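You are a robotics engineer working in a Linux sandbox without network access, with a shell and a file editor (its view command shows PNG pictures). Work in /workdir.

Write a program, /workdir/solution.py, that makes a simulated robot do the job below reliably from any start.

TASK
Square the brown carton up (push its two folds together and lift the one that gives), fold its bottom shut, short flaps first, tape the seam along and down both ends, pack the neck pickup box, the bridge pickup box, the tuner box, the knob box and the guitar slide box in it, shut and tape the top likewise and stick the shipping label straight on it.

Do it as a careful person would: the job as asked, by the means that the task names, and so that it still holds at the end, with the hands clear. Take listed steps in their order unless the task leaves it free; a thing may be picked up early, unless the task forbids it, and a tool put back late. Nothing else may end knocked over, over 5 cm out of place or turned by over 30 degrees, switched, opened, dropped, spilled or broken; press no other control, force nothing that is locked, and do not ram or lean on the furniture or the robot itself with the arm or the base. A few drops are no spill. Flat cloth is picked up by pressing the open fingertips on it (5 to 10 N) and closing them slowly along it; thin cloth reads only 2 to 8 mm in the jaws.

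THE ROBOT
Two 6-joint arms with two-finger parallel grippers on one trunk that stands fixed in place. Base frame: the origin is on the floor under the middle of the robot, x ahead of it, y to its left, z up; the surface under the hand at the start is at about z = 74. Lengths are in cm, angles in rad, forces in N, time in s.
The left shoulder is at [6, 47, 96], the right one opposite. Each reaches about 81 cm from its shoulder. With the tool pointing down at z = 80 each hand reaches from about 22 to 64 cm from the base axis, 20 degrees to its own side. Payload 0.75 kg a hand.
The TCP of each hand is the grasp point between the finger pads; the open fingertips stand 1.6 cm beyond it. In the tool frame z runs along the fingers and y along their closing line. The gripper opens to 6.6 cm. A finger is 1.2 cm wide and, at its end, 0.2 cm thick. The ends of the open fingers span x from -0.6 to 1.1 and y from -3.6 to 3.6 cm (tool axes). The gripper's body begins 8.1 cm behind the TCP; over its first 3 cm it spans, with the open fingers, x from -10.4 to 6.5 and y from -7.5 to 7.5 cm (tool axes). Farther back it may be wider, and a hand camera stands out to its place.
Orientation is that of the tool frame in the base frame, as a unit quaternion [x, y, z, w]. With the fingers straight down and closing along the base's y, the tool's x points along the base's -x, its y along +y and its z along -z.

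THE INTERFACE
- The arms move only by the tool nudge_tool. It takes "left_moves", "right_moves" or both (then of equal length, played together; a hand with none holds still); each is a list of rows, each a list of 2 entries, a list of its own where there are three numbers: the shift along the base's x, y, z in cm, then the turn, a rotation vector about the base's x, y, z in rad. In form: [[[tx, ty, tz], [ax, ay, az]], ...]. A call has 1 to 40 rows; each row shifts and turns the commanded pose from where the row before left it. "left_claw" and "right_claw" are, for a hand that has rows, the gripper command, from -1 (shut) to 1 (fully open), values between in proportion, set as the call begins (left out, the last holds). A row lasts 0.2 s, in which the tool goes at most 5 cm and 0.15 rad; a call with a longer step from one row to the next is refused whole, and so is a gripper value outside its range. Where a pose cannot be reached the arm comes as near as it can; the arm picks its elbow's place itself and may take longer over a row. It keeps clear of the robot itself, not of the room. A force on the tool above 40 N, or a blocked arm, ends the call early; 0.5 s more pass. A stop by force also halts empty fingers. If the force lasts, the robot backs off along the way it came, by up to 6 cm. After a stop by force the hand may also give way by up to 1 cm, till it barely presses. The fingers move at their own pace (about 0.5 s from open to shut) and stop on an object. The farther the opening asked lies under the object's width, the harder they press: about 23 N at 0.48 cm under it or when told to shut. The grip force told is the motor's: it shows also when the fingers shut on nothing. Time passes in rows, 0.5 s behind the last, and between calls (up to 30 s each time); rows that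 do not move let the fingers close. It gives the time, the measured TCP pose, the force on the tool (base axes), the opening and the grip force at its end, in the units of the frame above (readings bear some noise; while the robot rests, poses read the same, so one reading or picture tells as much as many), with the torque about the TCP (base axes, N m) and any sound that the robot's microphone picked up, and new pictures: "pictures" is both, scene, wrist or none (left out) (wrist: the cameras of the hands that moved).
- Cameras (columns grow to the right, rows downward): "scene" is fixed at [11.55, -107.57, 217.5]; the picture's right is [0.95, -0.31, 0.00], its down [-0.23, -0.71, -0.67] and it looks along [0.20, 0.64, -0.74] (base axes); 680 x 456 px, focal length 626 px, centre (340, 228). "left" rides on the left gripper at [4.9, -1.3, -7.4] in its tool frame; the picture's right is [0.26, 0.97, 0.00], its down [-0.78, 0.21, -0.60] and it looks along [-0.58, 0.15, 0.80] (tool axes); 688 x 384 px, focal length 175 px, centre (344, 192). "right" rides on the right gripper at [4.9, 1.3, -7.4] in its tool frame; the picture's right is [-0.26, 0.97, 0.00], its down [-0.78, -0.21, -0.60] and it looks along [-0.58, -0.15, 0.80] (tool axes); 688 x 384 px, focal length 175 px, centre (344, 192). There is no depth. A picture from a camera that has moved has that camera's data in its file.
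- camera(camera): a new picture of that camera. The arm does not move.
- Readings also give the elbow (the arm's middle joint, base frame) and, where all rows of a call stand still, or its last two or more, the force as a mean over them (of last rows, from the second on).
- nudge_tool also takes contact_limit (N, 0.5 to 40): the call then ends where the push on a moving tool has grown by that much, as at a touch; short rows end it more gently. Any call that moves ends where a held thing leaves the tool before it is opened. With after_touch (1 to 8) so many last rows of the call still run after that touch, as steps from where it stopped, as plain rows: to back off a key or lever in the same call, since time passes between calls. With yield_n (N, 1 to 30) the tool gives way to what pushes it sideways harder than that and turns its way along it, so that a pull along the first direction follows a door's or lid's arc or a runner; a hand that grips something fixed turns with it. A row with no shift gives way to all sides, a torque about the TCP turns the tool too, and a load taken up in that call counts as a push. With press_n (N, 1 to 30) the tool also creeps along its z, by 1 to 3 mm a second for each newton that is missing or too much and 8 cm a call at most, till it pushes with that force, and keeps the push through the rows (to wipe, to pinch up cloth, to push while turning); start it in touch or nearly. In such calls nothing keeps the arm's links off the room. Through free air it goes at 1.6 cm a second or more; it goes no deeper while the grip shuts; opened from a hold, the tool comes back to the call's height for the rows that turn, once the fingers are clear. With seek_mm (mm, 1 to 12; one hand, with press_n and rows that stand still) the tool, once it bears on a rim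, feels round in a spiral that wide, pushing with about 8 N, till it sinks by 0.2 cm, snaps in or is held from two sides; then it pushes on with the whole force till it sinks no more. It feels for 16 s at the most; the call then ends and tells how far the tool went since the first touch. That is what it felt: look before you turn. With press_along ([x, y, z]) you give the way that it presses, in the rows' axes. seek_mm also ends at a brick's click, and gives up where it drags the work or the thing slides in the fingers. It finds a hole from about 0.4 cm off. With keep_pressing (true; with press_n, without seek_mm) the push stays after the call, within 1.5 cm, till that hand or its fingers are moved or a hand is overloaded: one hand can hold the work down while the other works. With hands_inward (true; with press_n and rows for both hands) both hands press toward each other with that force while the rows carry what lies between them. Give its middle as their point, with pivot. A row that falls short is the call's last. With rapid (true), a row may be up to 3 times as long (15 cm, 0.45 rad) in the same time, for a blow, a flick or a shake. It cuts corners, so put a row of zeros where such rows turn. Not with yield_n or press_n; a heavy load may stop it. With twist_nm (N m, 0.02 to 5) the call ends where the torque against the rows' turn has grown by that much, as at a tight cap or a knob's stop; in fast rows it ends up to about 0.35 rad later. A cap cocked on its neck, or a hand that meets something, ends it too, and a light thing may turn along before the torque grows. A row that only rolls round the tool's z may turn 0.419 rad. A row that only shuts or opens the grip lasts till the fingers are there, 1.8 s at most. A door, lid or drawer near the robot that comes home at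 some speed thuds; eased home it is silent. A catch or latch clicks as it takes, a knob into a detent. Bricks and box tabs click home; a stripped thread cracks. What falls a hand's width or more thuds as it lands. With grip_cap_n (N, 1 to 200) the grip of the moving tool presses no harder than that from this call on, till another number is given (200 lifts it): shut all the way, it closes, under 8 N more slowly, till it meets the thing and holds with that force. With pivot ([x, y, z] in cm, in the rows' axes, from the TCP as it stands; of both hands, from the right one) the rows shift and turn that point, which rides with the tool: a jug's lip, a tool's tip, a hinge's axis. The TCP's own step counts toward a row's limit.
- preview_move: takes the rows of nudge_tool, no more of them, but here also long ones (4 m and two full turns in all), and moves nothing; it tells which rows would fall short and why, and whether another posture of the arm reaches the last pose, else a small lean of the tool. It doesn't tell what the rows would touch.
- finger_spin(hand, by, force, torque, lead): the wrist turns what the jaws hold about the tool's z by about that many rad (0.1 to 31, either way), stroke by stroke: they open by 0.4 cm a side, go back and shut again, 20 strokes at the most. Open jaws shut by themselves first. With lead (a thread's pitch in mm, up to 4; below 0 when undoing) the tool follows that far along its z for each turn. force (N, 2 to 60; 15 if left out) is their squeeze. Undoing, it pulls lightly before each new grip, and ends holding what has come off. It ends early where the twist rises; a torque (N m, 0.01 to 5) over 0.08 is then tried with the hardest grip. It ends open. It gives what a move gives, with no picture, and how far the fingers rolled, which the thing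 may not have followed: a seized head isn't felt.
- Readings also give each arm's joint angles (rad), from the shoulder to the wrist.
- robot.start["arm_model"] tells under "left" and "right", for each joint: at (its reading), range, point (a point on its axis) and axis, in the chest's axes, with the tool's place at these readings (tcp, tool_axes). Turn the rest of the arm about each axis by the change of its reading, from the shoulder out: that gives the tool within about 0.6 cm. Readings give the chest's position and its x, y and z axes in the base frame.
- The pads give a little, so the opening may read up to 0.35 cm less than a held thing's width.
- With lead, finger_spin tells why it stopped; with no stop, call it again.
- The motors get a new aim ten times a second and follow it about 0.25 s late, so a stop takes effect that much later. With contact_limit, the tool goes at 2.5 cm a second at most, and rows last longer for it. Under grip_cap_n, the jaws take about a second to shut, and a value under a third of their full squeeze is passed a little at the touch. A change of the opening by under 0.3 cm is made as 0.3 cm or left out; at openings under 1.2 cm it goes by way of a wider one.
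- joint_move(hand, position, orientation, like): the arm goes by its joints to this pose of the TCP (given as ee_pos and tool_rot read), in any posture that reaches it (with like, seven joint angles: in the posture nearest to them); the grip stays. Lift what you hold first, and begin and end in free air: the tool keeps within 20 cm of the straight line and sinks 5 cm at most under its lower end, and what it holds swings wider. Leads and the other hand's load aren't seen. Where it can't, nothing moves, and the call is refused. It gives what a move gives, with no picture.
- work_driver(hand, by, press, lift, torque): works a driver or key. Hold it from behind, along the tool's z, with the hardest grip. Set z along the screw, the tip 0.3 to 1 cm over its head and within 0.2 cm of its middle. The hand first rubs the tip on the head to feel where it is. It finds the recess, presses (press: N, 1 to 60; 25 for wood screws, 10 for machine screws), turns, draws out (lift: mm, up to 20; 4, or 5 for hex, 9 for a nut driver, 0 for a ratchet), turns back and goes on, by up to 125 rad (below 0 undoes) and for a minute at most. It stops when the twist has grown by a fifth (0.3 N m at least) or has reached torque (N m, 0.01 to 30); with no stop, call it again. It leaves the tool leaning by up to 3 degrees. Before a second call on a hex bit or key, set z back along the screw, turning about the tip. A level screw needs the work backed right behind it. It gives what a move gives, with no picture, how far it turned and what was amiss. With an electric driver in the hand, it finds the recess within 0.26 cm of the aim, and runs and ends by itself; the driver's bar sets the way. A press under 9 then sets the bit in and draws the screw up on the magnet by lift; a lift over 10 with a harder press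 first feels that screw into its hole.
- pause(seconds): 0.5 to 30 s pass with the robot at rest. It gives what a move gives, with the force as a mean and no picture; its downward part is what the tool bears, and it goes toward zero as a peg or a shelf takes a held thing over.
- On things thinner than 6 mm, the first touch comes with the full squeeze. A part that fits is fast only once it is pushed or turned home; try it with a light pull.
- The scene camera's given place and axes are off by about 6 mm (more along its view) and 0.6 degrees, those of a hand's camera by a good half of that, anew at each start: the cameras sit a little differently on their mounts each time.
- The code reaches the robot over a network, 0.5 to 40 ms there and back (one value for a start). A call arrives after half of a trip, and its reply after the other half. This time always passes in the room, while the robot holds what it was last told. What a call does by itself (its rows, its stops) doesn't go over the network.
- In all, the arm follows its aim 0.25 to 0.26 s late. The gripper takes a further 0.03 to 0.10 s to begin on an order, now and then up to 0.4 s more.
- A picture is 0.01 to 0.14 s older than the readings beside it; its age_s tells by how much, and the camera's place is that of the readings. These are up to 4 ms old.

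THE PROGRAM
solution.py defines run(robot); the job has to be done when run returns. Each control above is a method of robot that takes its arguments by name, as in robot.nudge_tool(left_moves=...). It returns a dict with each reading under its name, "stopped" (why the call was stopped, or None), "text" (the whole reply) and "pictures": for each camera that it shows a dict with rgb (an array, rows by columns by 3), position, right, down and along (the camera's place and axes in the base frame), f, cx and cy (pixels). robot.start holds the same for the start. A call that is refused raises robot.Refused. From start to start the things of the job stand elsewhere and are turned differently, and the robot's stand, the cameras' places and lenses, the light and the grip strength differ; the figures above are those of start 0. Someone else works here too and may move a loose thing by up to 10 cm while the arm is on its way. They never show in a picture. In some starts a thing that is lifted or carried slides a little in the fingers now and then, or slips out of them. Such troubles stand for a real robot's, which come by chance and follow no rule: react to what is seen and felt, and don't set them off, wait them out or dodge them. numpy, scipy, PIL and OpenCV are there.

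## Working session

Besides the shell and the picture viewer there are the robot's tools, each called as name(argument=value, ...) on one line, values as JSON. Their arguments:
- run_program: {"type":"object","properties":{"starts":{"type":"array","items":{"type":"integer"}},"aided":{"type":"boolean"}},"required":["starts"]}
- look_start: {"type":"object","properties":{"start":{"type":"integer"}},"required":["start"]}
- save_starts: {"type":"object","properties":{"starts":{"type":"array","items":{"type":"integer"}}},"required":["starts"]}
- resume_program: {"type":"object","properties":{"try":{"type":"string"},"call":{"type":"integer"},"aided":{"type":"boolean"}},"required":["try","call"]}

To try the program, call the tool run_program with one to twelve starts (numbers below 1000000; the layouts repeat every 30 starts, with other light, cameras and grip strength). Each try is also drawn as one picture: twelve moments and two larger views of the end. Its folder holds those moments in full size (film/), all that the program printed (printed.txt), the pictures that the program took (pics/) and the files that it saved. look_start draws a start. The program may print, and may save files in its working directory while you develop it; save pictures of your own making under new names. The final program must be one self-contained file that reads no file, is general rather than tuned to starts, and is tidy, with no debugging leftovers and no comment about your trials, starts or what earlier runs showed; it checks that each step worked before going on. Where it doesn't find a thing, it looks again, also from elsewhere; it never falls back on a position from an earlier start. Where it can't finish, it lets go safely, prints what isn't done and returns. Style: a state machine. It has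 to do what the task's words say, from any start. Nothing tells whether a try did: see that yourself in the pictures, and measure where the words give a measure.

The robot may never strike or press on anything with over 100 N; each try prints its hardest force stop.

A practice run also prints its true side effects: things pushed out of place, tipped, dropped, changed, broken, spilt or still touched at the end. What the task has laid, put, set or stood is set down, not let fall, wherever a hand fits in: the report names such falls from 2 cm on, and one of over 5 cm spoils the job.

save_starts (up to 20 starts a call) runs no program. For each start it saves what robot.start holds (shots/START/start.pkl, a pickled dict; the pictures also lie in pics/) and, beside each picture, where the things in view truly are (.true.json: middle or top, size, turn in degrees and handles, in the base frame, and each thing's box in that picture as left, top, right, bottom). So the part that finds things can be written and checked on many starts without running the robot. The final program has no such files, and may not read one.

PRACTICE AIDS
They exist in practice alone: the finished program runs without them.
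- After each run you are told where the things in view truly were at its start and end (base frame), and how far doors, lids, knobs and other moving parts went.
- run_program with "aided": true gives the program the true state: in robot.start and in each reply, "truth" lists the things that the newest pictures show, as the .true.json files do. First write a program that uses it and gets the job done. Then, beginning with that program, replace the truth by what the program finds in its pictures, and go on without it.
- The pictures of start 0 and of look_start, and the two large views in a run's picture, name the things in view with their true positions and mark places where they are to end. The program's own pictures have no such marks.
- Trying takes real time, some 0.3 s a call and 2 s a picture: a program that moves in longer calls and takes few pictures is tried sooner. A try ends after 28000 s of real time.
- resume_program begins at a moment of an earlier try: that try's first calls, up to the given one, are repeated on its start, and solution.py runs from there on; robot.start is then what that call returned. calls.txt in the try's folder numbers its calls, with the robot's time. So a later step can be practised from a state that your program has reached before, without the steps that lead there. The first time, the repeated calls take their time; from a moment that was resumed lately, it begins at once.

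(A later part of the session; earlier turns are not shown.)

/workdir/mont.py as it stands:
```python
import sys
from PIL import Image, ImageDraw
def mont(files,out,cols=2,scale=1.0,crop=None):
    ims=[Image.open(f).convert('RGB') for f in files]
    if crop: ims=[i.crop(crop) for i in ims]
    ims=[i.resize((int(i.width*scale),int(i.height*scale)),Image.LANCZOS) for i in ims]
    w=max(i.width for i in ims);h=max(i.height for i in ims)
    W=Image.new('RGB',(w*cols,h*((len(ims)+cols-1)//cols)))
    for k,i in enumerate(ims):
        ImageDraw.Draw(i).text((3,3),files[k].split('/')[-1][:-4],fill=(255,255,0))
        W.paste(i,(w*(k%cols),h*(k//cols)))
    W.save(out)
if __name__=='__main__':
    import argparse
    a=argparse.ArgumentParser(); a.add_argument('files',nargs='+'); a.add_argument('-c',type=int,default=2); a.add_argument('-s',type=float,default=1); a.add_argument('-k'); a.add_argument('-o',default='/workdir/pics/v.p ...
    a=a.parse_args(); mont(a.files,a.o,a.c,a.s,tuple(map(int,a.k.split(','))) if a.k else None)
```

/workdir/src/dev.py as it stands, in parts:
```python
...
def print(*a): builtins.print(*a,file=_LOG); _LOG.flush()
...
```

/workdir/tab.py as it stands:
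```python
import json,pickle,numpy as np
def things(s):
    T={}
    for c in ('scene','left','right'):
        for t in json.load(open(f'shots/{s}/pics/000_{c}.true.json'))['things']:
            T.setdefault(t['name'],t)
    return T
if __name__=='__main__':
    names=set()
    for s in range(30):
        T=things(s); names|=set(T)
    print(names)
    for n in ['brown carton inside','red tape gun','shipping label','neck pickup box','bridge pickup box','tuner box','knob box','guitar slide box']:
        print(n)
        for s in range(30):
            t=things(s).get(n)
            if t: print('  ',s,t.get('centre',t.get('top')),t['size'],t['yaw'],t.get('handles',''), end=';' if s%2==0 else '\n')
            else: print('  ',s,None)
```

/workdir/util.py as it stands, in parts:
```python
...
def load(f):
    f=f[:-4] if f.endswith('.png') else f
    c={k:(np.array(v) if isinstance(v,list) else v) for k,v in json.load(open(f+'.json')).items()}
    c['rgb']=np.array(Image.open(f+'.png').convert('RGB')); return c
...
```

View /workdir/pics/v.png

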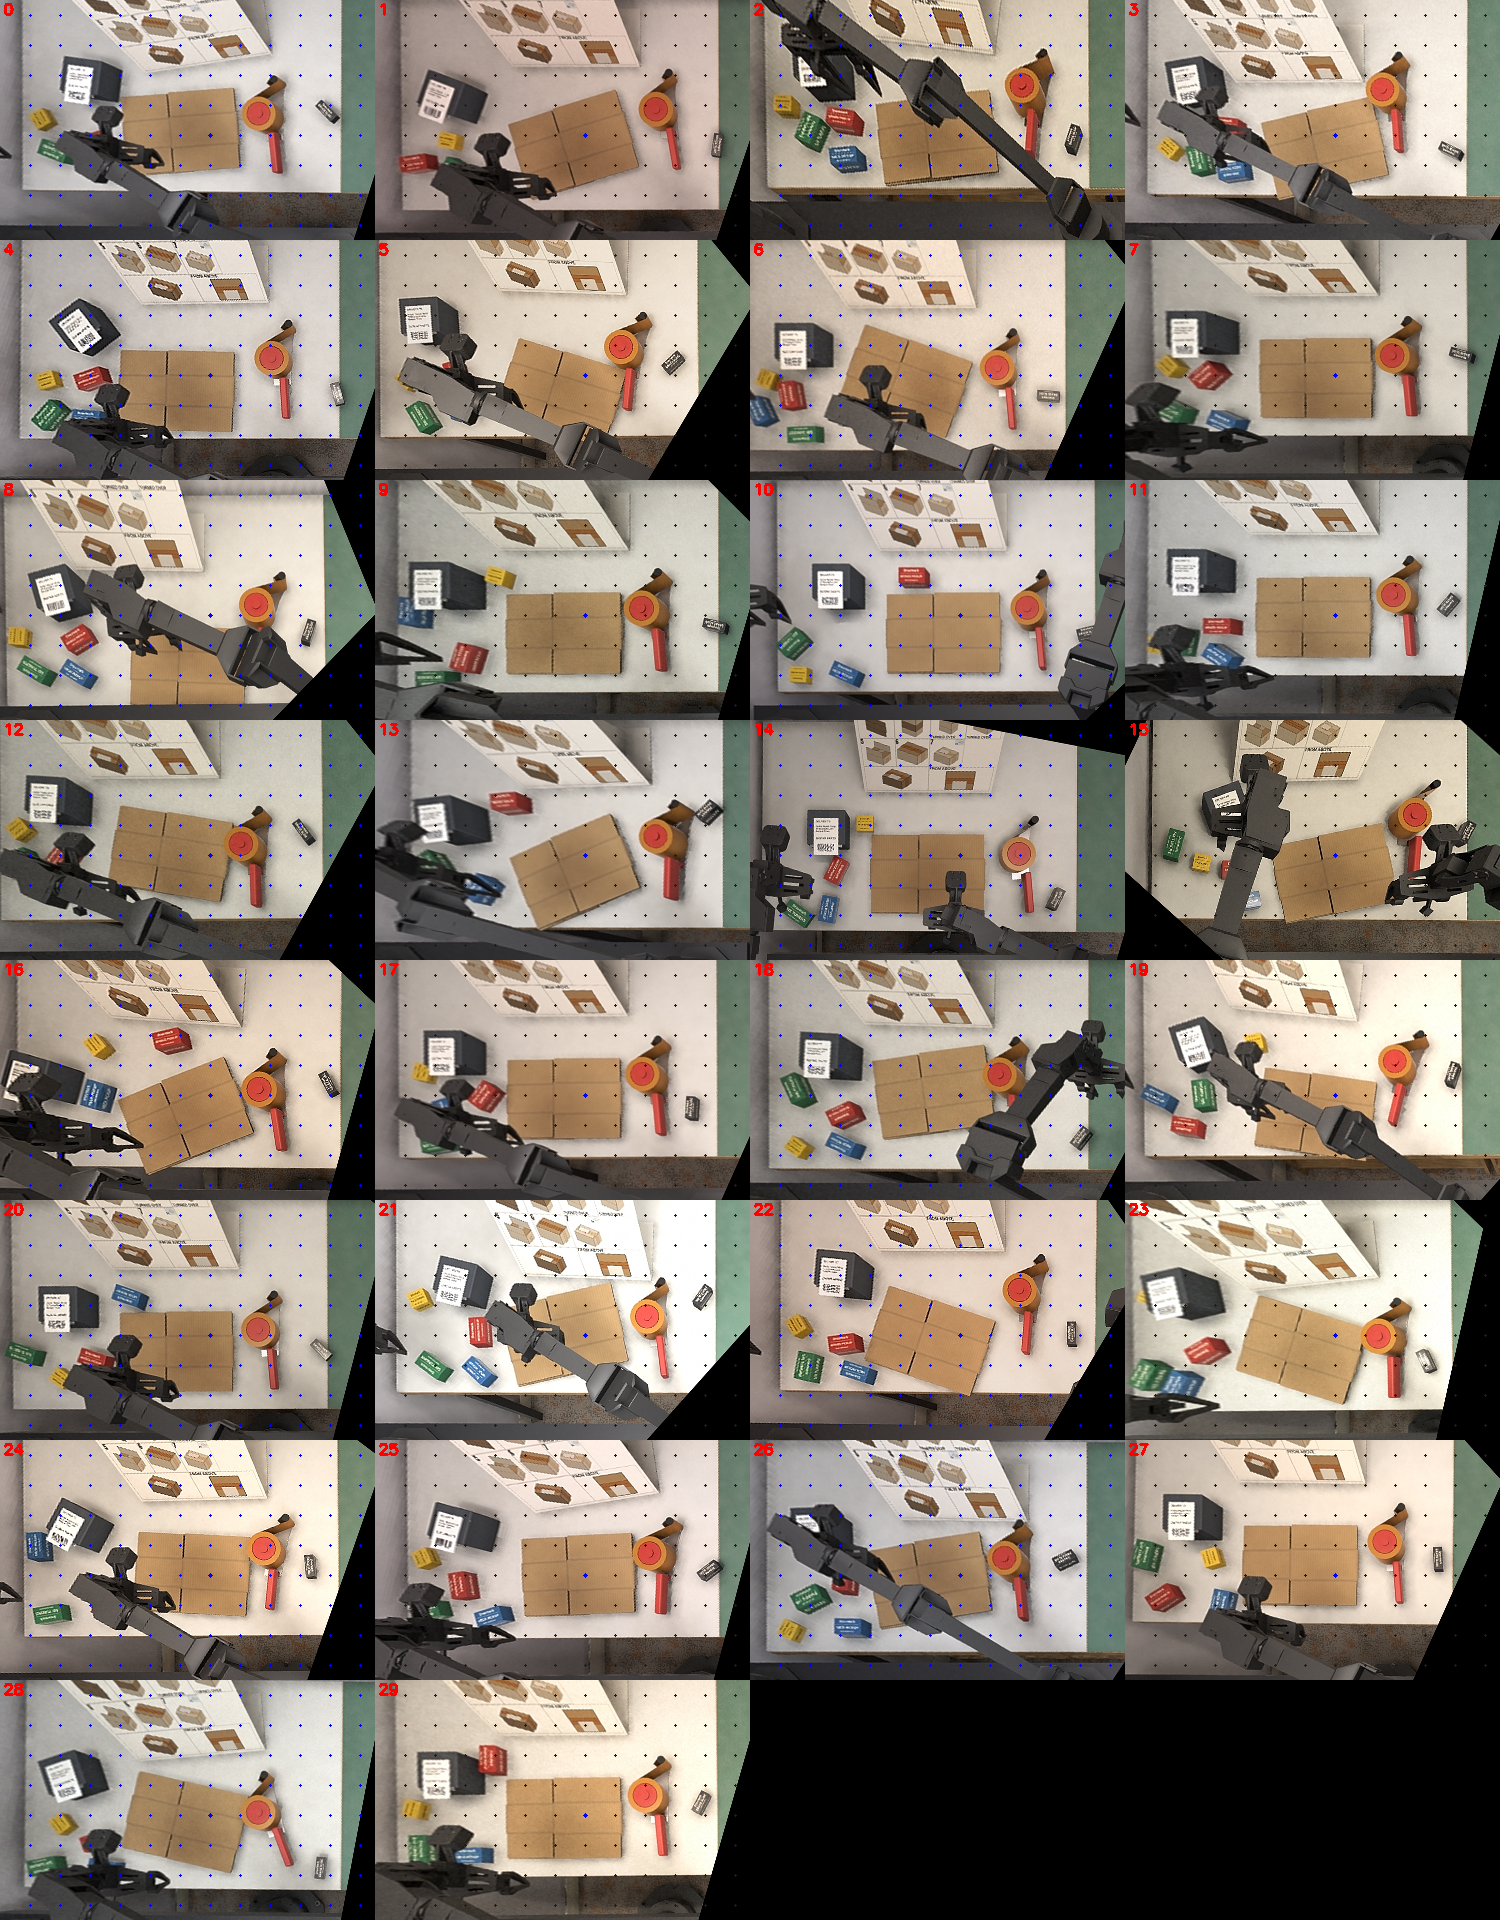

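```bash
cd /workdir && ls runs/099_start7/pics | grep png | tr '\n' ' '; cut -c1-200 runs/099_start7/log.txt | grep -E "roller|heard" 
```

```text
532_scene.png 537_scene.png 539_left.png 540_right.png 541_scene.png 544_left.png 545_right.png 546_scene.png 551_right.png 552_scene.png 555_left.png 556_right.png 557_scene.png 561_left.png 562_right.png 563_scene.png 565_scene.png 570_scene.png 573_scene.png 576_scene.png 578_scene.png 579_scene.png 582_scene.png 584_right.png 585_scene.png 586_scene.png 589_left.png 590_scene.png 599_scene.png 600_scene.png 604_left.png 605_scene.png 607_left.png 608_scene.png 611_left.png 612_scene.png 614_left.png 615_scene.png 617_scene.png 619_left.png 620_scene.png 622_left.png 623_scene.png up t 685.7 roller [ -0.97 -18.47   9.41] L=-45 F [-12.   4.  -4.] w 2.17 true [  1.06 -18.8    9.17] L=-43
before t 688.0 roller [ -1.83 -15.14   0.46] L=-52 F [-10.   2.  -0.] w 2.17 true [  0.91 -15.31   0.59] L=-51
  TXT ['heard: rip']
wall t 693.1 roller [ -2.46 -12.43   0.15] L=-50 F [ 14.  -7. -10.] w 2.17 true [  0.15 -12.65   0.31] L=-49
  TXT ['heard: rip']
  TXT ['heard: rip']
over t 703.6 roller [-2.11 -6.8   8.44] L=-18 F [11.  1. -4.] w 2.19 true [ 0.33 -7.56  8.07] L=-15
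  TXT ['heard: rip']
  TXT ['heard: rip, rip, rip']
along t 712.0 roller [-1.55 -2.01  6.54] L=-16 F [7. 1. 4.] w 2.17 true [ 0.58 -2.23  6.57] L=-14
  TXT ['heard: rip, rip, rip']
  TXT ['heard: rip, rip']
along t 733.7 roller [-1.21  7.64  6.32] L=11 F [-1. -7.  3.] w 2.17 true [1.08 6.26 6.53] L=13
  TXT ['heard: rip, rip']
edge t 739.8 roller [-2.34 13.86  5.44] L=7 F [-2. -2.  0.] w 2.17 true [-0.72 12.09  5.7 ] L=11
round t 748.4 roller [-1.19 15.6   4.47] L=58 F [  0. -14.  -2.] w 2.17 true [ 0.86 14.59  5.68] L=61
  TXT ['heard: rip']
wall t 752.9 roller [-2.04 13.4   2.84] L=56 F [-2. 18. -9.] w 2.19 true [-0.   12.44  3.96] L=59
  TXT ['heard: rip, rip, snap, rip']
down t 757.3 roller [-1.41 12.72 -1.02] L=56 F [-4.  5. -2.] w 2.23 true [ 0.47 12.54 -0.58] L=55
  TXT ['heard: snap']
heard: snap
away t 767.2 roller [ -1.85 -18.24  10.12] L=-45 F [-12.   3.  -3.] w 2.19 true [ -0.05 -18.27  10.09] L=-44
```

```bash
cd /workdir && python3 mont.py runs/099_start7/pics/{544_left,545_right,546_scene,555_left,556_right,557_scene,561_left,562_right,563_scene}.png -c 3 -s .9
```

```text
(no output)
```

View /workdir/pics/v.png

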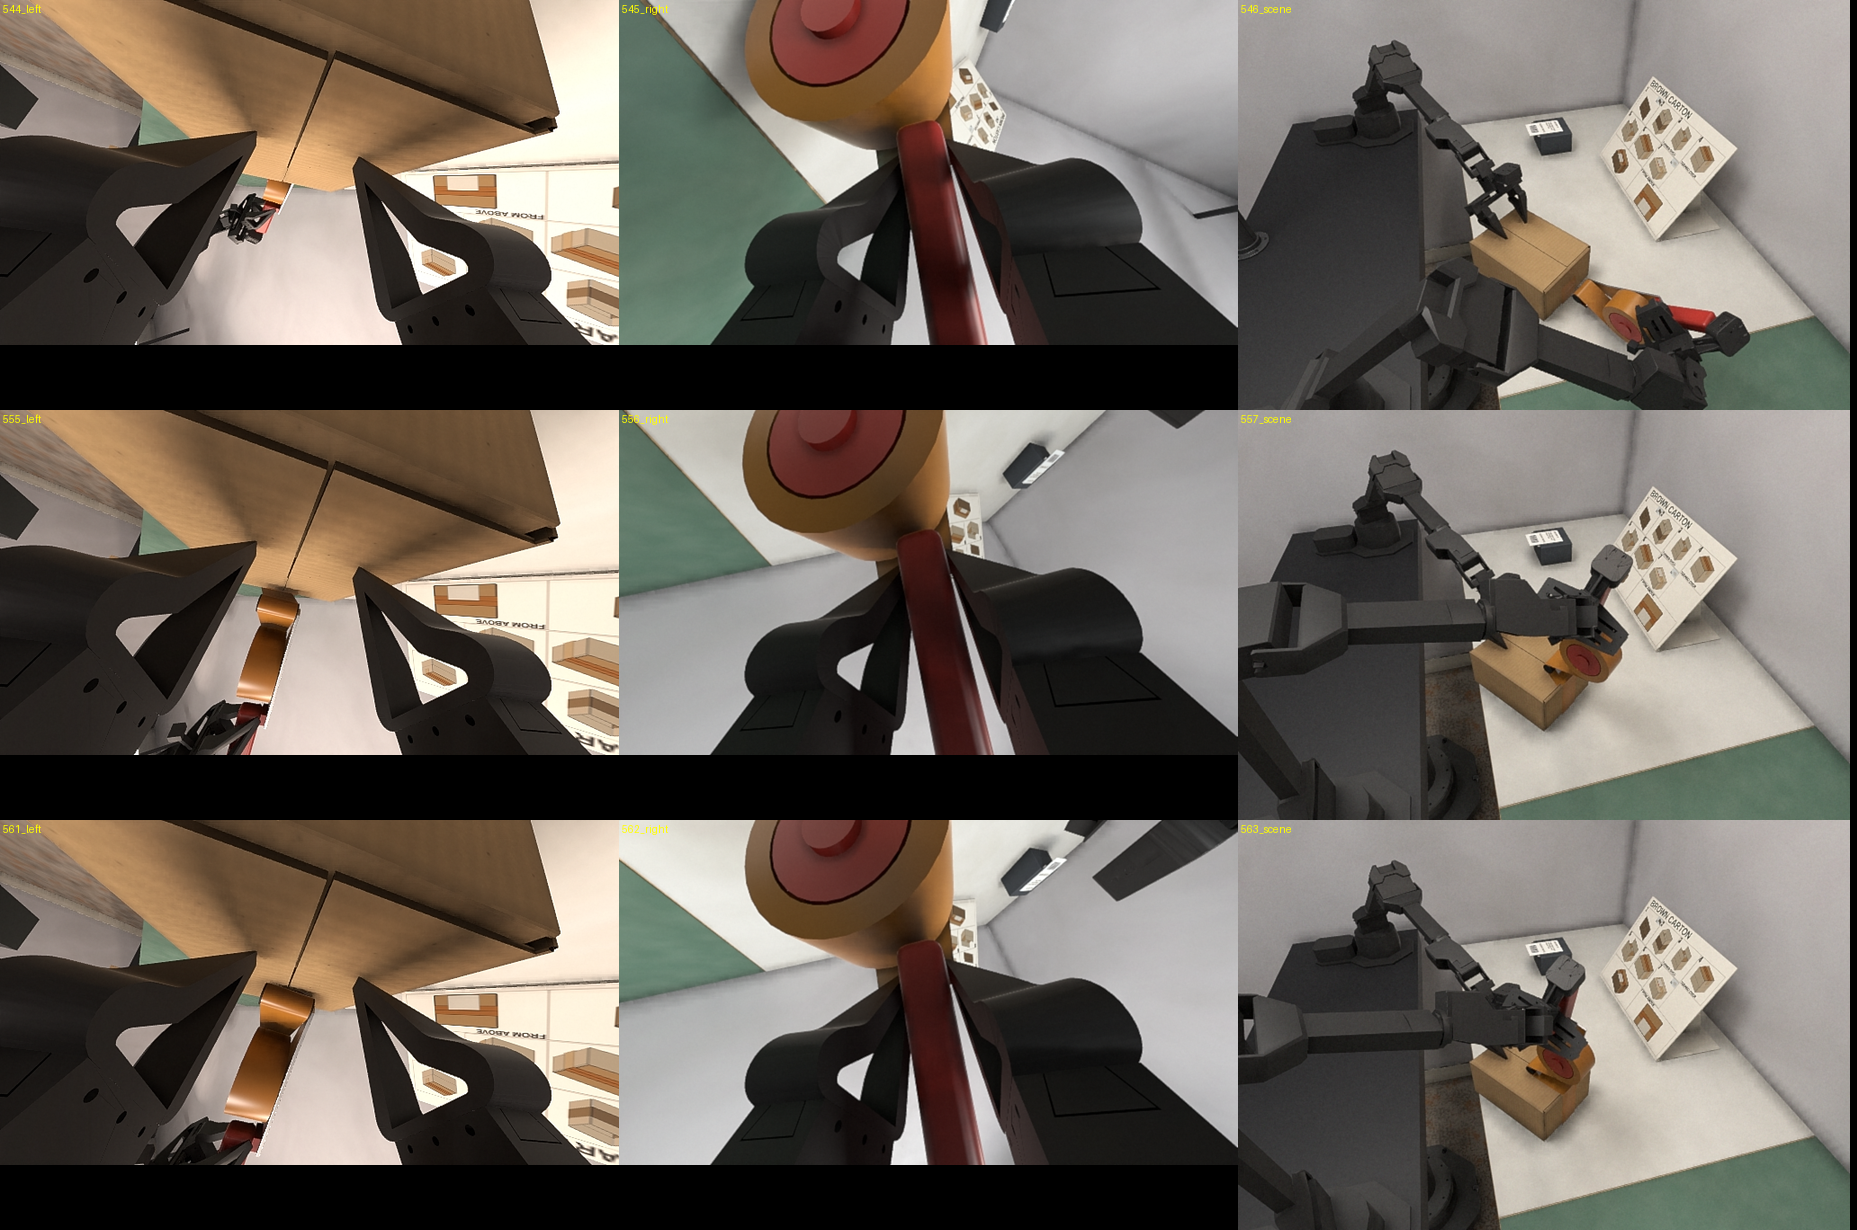

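```bash
cd /workdir && cat geo.py kin.py | head -80; python3 - <<'E'
from tab import things
import numpy as np
for s in range(30):
    T=things(s)
    out=[]
    for n,t in T.items():
        if n.endswith('box'):
            c=t['centre']; sh=np.array([6,47 if 'slide' not in n else -47]); a=np.radians(t['yaw']); ey=abs(np.sin(a))*t['size'][0]/2+abs(np.cos(a))*t['size'][1]/2
            out.append('%s(%.0f,%.0f r%.0f e%.0f)'%(n[:2],c[0],c[1],np.linalg.norm(c[:2]-sh),abs(c[1])-ey))
    i=T.get('brown carton inside'); print(s,i and (i['top'][:2],i['yaw']),*out)
E
```

```text
"""dev: gripper point model, clearances"""
exec(open('/workdir/src/core.py').read())
import itertools
np.set_printoptions(precision=2, suppress=True, linewidth=170)
def boxpts(lo,hi,n=4): return np.array(list(itertools.product(*[np.linspace(a,b,n) for a,b in zip(lo,hi)])))
def body(width=0):
    h=width/2
    return dict(rail=boxpts((-3,-7.5,-11.1),(3,7.5,-8.1),6),lump=boxpts((-10.4,-2.1,-11.1),(-3,2.1,-8.1)),cam=boxpts((3,-2,-11.1),(6.5,2,-7.4)),wrist=boxpts((-3,-3,-22),(3,3,-11)))
def fingers(width=0,start=0.):
    P=[]
    for s in (-1,1):
        for t in np.linspace(start,1,8):
            z=1.6-9.7*t
            for x in (-.35-2.65*t,.85+2.15*t):
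                for y in (0,.2+3*t): P.append((x,s*(width/2+y),z))
    return np.array(P)
def allpts(width=0): return np.vstack(list(body(width).values())+[fingers(width)])
def boxdist(pts,F,half):
    d=np.abs(F.local(pts))-half
    return (np.linalg.norm(np.maximum(d,0),axis=1)+np.minimum(d.max(1),0)).min()
def plat(pose,width=0,x0=20,z0=83):
    p=pose(allpts(width)); d=np.stack([p[:,0]-x0,p[:,2]-z0],1)
    return (np.linalg.norm(np.maximum(d,0),axis=1)+np.minimum(d.max(1),0)).min()
if __name__=='__main__':
    D={(90,0):((23,29,31,36),(20,23,26,30)),(90,-30):((23,28,32,34),(20,23,26,29)),(0,0):((19,27,31,37),(17,18,19,29)),(0,-30):((22,27,29,34),(19,20,21,28))}
    for x0,z0 in ((20,83),(16,83),(14,84),(14,82)):
        r=[plat(place((x,12,z),tool(az,t,roll)),6.6,x0,z0) for (roll,az),v in D.items() for z,xs in zip((74.5,82),v) for t,x in zip((0,30,45,60),xs)]
        print(x0,z0,np.array(r).round(1),np.std(r))
"""dev: arm clearances and kinematic checks"""
exec(open('/workdir/geo.py').read().split("if __name__")[0])
from scipy.spatial import cKDTree
A={h:Arm(h) for h in HANDS}
def body2():
    return np.vstack([boxpts((-2.5,-7.5,-11.1),(2.5,7.5,-8.1),6),boxpts((-10.4,-2.5,-14),(-3,2.5,-8.8),5),boxpts((3,-3,-11.5),(7,3.5,-7.2)),boxpts((-3,-3,-22),(3,3,-11),5)])
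def elbow(arm,q):
    a=q[1]+arm.BEND; return arm.shoulder+rot([0,0,q[0]])@(arm.UPPER*vec(np.sin(a),0,np.cos(a)))
def cloud(h,pose,width=0,fing=True):
    arm=A[h]; q=arm.joints(pose); P=[pose(body2())]+([pose(fingers(width))] if fing else [])
    if q is not None:
        e=elbow(arm,q); w=pose(0,0,-20); d=unit(w-e); n=unit(np.cross(d,UP)); m=np.cross(d,n)
        P.append(np.array([e+t*(w-e)+3*(np.cos(a)*n+np.sin(a)*m) for t in np.linspace(0,1,16) for a in np.arange(8)*np.pi/4]))
    return np.vstack(P)
def dist(a,b): return cKDTree(a).query(b)[0].min()
def gunpts():
    c=lambda x,y,r,z0,z1:[(x+r*np.cos(a),y+r*np.sin(a),z) for a in np.arange(24)*np.pi/12 for z in np.linspace(z0,z1,3)]
    return np.array(c(2.7,.75,5.5,-2.9,2.9)+c(14.1,-5,1.25,-2.9,2.9)+list(boxpts((-15.35,-3,-2.9),(-3.4,-.5,.5),5)))
def gunpose(roller,lean,az=0):
    R=Rz(az)@Ry(-lean)@np.array([[0,1,0],[0,0,-1],[-1,0,0.]])
    return place(roller,R,(14.1,-5,0))
def follow(h,poses,near=None,n=6):
    arm=A[h]; Q=[]; q=near
    for a,b in zip(poses,poses[1:]):
        for t in np.linspace(0,1,n):
            q=arm.joints(a.toward(b,t),q)
            if q is None: return None
            Q.append(q)
    return np.array(Q)
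def qmargin(Q): return min((Q-Arm.LOW).min(),(Arm.HIGH-Q).min(),Q[:,2].min()-Arm.BEND-.25)
0 ([44.1, 16.1], -85.0) ne(37,31 r35 e26) br(45,36 r41 e31) tu(42,48 r36 e43) kn(53,53 r47 e49) gu(56,-40 r51 e37)
1 ([39.5, 10.1], -73.0) ne(34,31 r32 e27) br(40,53 r34 e49) tu(37,42 r31 e38) kn(47,44 r41 e40) gu(46,-44 r40 e42)
2 ([39.9, 12.6], -84.0) ne(37,33 r34 e29) br(49,34 r45 e29) tu(46,44 r40 e40) kn(54,53 r49 e50) gu(44,-40 r39 e37)
3 ([38.8, 9.2], -77.0) ne(36,31 r35 e26) br(51,33 r47 e29) tu(40,42 r35 e38) kn(44,52 r38 e48) gu(44,-40 r39 e36)
4 ([41.3, 17.6], -92.0) ne(36,36 r32 e32) br(49,36 r44 e31) tu(37,49 r31 e44) kn(49,50 r43 e47) gu(44,-44 r38 e41)
5 ([42.2, 14.9], -108.0) ne(38,36 r34 e32) br(49,39 r44 e35) tu(36,50 r30 e46) kn(48,55 r43 e51) gu(53,-31 r50 e28)
6 None ne(37,64 r35 e60) br(42,54 r37 e51) tu(30,50 r24 e45) kn(48,62 r44 e59) gu(42,-29 r40 e25)
7 ([44.3, 14.0], -90.0) ne(34,34 r31 e29) br(50,39 r44 e35) tu(38,51 r32 e46) kn(53,53 r47 e49) gu(56,-43 r50 e39)
8 ([28.6, 14.3], -93.0) ne(30,41 r25 e36) br(41,41 r36 e36) tu(31,54 r26 e49) kn(42,60 r39 e58) gu(43,-34 r39 e31)
9 ([39.3, 14.0], -90.0) ne(50,52 r44 e49) br(36,35 r32 e31) tu(29,45 r23 e40) kn(62,26 r60 e22) gu(46,-44 r40 e40)
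10 ([39.3, 14.0], -90.0) ne(30,37 r26 e32) br(61,15 r64 e11) tu(40,54 r35 e49) kn(30,53 r24 e50) gu(43,-42 r38 e38)
11 ([44.3, 14.0], -90.0) ne(36,34 r32 e29) br(45,34 r41 e30) tu(41,47 r35 e44) kn(39,54 r34 e52) gu(53,-39 r48 e35)
12 ([48.0, 19.0], -100.0) ne(37,36 r33 e31) br(49,44 r43 e39) tu(48,57 r43 e52) kn(58,58 r54 e54) gu(57,-34 r53 e30)
13 ([35.7, 10.6], -68.0) ne(37,34 r33 e29) br(65,24 r63 e20) tu(44,49 r38 e45) kn(32,54 r27 e52) gu(62,-41 r56 e37)
14 ([39.3, 19.0], -90.0) ne(32,43 r26 e40) br(44,41 r39 e37) tu(30,53 r25 e48) kn(60,32 r56 e29) gu(36,-31 r34 e28)
15 ([38.9, 8.0], -78.0) ne(35,30 r33 e26) br(45,34 r41 e30) tu(53,54 r48 e50) kn(48,45 r42 e42) gu(58,-41 r52 e38)
16 ([34.2, 11.6], -68.0) ne(47,32 r44 e29) br(65,9 r70 e4) tu(36,53 r31 e48) kn(63,33 r59 e29) gu(52,-41 r46 e38)
17 ([44.3, 14.0], -90.0) ne(44,43 r38 e39) br(49,30 r46 e26) tu(34,46 r28 e41) kn(57,51 r51 e48) gu(45,-37 r40 e35)
18 ([44.3, 13.8], -82.0) ne(32,34 r29 e29) br(42,34 r38 e29) tu(50,49 r44 e45) kn(31,50 r25 e46) gu(35,-42 r29 e39)
19 ([39.9, 12.8], -99.0) ne(48,54 r42 e49) br(38,45 r32 e41) tu(49,40 r43 e37) kn(66,23 r64 e20) gu(55,-42 r50 e39)
20 ([39.3, 19.0], -90.0) ne(61,25 r59 e20) br(41,36 r37 e32) tu(43,60 r39 e55) kn(35,48 r29 e44) gu(44,-37 r39 e34)
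21 ([42.5, 12.4], -77.0) ne(36,32 r33 e28) br(49,32 r45 e29) tu(38,47 r32 e42) kn(60,52 r54 e49) gu(61,-40 r55 e37)
22 ([44.9, 19.8], -108.0) ne(35,33 r32 e28) br(45,38 r40 e33) tu(37,50 r31 e46) kn(50,53 r45 e50) gu(49,-37 r44 e35)
23 ([43.1, 19.1], -108.0) ne(33,47 r27 e43) br(44,39 r39 e34) tu(37,57 r32 e53) kn(62,57 r56 e53) gu(41,-31 r38 e29)
24 ([46.4, 12.7], -94.0) ne(59,54 r54 e51) br(37,31 r35 e26) tu(37,50 r31 e45) kn(47,39 r41 e36) gu(52,-35 r48 e33)
25 ([45.9, 10.5], -88.0) ne(37,30 r35 e25) br(47,40 r42 e36) tu(38,51 r33 e46) kn(56,53 r51 e49) gu(52,-42 r46 e38)
26 ([42.4, 14.3], -81.0) ne(32,31 r30 e27) br(48,33 r44 e31) tu(41,45 r35 e39) kn(31,52 r26 e48) gu(54,-38 r49 e34)
27 ([49.3, 19.0], -90.0) ne(40,35 r37 e32) br(42,54 r37 e49) tu(56,60 r52 e56) kn(55,39 r50 e36) gu(56,-34 r51 e33)
28 ([44.3, 16.4], -103.0) ne(32,32 r29 e28) br(40,35 r36 e30) tu(32,52 r26 e47) kn(46,47 r40 e43) gu(32,-38 r28 e36)
29 ([44.3, 14.0], -90.0) ne(37,34 r33 e30) br(67,28 r64 e25) tu(39,50 r33 e48) kn(52,53 r46 e50) gu(53,-39 r48 e36)
```

```bash
cd /workdir && df -h . | tail -1 && cat runs/101_start7/pics/654_right.json && python3 - <<'E'
import pickle
s=pickle.load(open('shots/3/start.pkl','rb'))
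print(s.keys()); print({k:(v if k!='rgb' else v.shape) for k,v in s['pictures']['scene'].items()})
for i in range(0,30,3):
    p=pickle.load(open(f'shots/{i}/start.pkl','rb'))['pictures']
    print(i,[round(x,1) for x in p['scene']['position']],[round(x,2) for x in p['scene']['along']],p['scene']['f'],p['left']['f'],p['right']['f'],p['scene']['rgb'].shape)
E
cat shots/3/pics/000_scene.true.json | head -c 2500
```

```text
/dev/vda        252G  2.6G   79G   4% /
{"position": [39.95, -4.18, 90.12], "right": [-0.978, 0.1173, 0.1728], "down": [0.1952, 0.2186, 0.9561], "along": [0.0743, 0.9687, -0.2367], "f": 175.4, "cx": 344.0, "cy": 192.0, "age_s": 0.075}dict_keys(['stopped', 'text', 'time_s', 'left_ee_pos', 'left_tool_rot', 'left_wrist_force', 'left_ft_torque', 'left_grip_width', 'left_finger_force', 'left_joint angles', 'left_elbow', 'right_ee_pos', 'right_tool_rot', 'right_wrist_force', 'right_ft_torque', 'right_grip_width', 'right_finger_force', 'right_joint angles', 'right_elbow', 'chest position', 'chest axes', 'pictures', 'arm_model'])
{'position': array([-19.54, -95.97, 215.51]), 'right': array([ 0.8734, -0.4871,  0.    ]), 'down': array([-0.3651, -0.6546, -0.662 ]), 'along': array([ 0.3224,  0.5781, -0.7495]), 'f': 626.4, 'cx': 340.0, 'cy': 228.0, 'age_s': 0.029, 'rgb': (456, 680, 3)}
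0 [np.float64(11.6), np.float64(-107.6), np.float64(217.5)] [np.float64(0.2), np.float64(0.64), np.float64(-0.74)] 626.4 175.4 175.4 (456, 680, 3)
3 [np.float64(-19.5), np.float64(-96.0), np.float64(215.5)] [np.float64(0.32), np.float64(0.58), np.float64(-0.75)] 626.4 175.4 175.4 (456, 680, 3)
6 [np.float64(16.2), np.float64(-38.2), np.float64(166.9)] [np.float64(0.24), np.float64(0.53), np.float64(-0.82)] 400.1 175.4 175.4 (456, 680, 3)
9 [np.float64(18.0), np.float64(-75.9), np.float64(145.0)] [np.float64(0.21), np.float64(0.72), np.float64(-0.66)] 463.6 175.4 175.4 (456, 680, 3)
12 [np.float64(0.8), np.float64(-79.9), np.float64(173.3)] [np.float64(0.37), np.float64(0.67), np.float64(-0.65)] 626.4 175.4 175.4 (456, 680, 3)
15 [np.float64(7.2), np.float64(50.3), np.float64(173.5)] [np.float64(0.37), np.float64(-0.34), np.float64(-0.86)] 570.9 175.4 175.4 (456, 680, 3)
18 [np.float64(-9.1), np.float64(-93.6), np.float64(189.1)] [np.float64(0.33), np.float64(0.62), np.float64(-0.71)] 626.4 175.4 175.4 (456, 680, 3)
21 [np.float64(-5.0), np.float64(-59.2), np.float64(200.6)] [np.float64(0.42), np.float64(0.46), np.float64(-0.78)] 626.4 175.4 175.4 (456, 680, 3)
24 [np.float64(18.0), np.float64(-69.0), np.float64(191.8)] [np.float64(0.19), np.float64(0.56), np.float64(-0.81)] 623.3 175.4 175.4 (456, 680, 3)
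27 [np.float64(20.1), np.float64(-44.3), np.float64(164.4)] [np.float64(0.24), np.float64(0.53), np.float64(-0.81)] 460.5 175.4 175.4 (456, 680, 3)
{"time_s": 0.0, "things": [{"name": "brown carton", "centre": [43.2, 10.2, 74.2], "size": [22.0, 10.1, 0.4], "yaw": -77.0, "tilt": 0, "foot_top_z": [74.0, 74.3]}, {"name": "neck pickup box", "centre": [36.5, 30.8, 75.8], "size": [8.5, 5.0, 3.6], "yaw": 98.0, "tilt": 0, "foot_top_z": [74.0, 77.6], "box": [285, 177, 314, 206]}, {"name": "brown carton inside", "top": [38.8, 9.2, 82.3], "size": [20.8, 14.8], "yaw": -77.0}, {"name": "bridge pickup box", "centre": [51.2, 33.0, 75.8], "size": [8.5, 5.0, 3.6], "yaw": -96.0, "tilt": 0, "foot_top_z": [74.0, 77.6], "box": [333, 161, 349, 182]}, {"name": "tuner box", "centre": [40.3, 42.0, 75.7], "size": [9.0, 5.2, 3.4], "yaw": 13.0, "tilt": 0, "foot_top_z": [74.0, 77.4], "box": [278, 151, 302, 179]}, {"name": "knob box", "centre": [44.1, 52.0, 75.3], "size": [5.5, 5.0, 2.6], "yaw": 49.0, "tilt": 0, "foot_top_z": [74.0, 76.6], "box": [282, 135, 301, 153]}, {"name": "guitar slide box", "centre": [44.0, -39.5, 75.5], "size": [7.2, 3.0, 3.0], "yaw": 65.0, "tilt": 0, "foot_top_z": [74.0, 77.0], "box": [441, 340, 460, 372]}, {"name": "shipping label", "centre": [61.5, 40.8, 81.5], "size": [7.6, 11.4, 0.0], "yaw": -79.0, "tilt": 0, "foot_top_z": [81.4, 81.6], "box": [334, 120, 374, 143]}, {"name": "brown carton back bottom flap", "centre": [37.9, -7.4, 75.1], "handles": [[35.5, -11.6, 75.1]], "moves": "turns", "axis": [0.22, -0.97, 0.0], "pivot": [41.8, -6.5, 75.1], "now": 0.0, "shut_open": [90.0, 0.0], "box": [342, 247, 402, 309]}, {"name": "brown carton front bottom flap", "centre": [34.3, 8.1, 74.2], "handles": [[30.3, 10.9, 74.2]], "moves": "turns", "axis": [-0.22, 0.97, 0.0], "pivot": [38.3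, 9.1, 74.2], "now": 0.0, "shut_open": [90.0, 0.0], "box": [293, 231, 342, 253]}, {"name": "brown carton left bottom flap", "centre": [34.0, 11.2, 74.8], "handles": [[31.4, 8.0, 74.9]], "moves": "turns", "axis": [0.22, -0.97, 0.03], "pivot": [38.0, 12.1, 74.8], "now": 0.0, "shut_open": [90.0, 0.0], "box": [294, 217, 340, 253]}, {"name": "brown carton back wall", "centre": [46.8, -5.4, 75.1], "moves": "turns", "axis": [-0.97, -0.22, 0.0], "pivot": [49.2, -16.1, 74.9], "now": 178.0, "shut_open": [90.0, 0.0], "box": [350, 228, 429, 293]}, {"name": "brown carton left wall", "centre": [42.5, 13.1, 74.8], "moves": "turns", "axis": [-0.97, -0.22, 0.0], "pivot": [44.3, 5.3, 74.9], "now": 2.0, "shut_open": [90.0, 0.0], "box": [314, 203, 373, 245]}, {"name": "brown carton left top flap", "centre": [51.0, 15.1, 74.8], "handles": [[54.2, 15.8, 7
```

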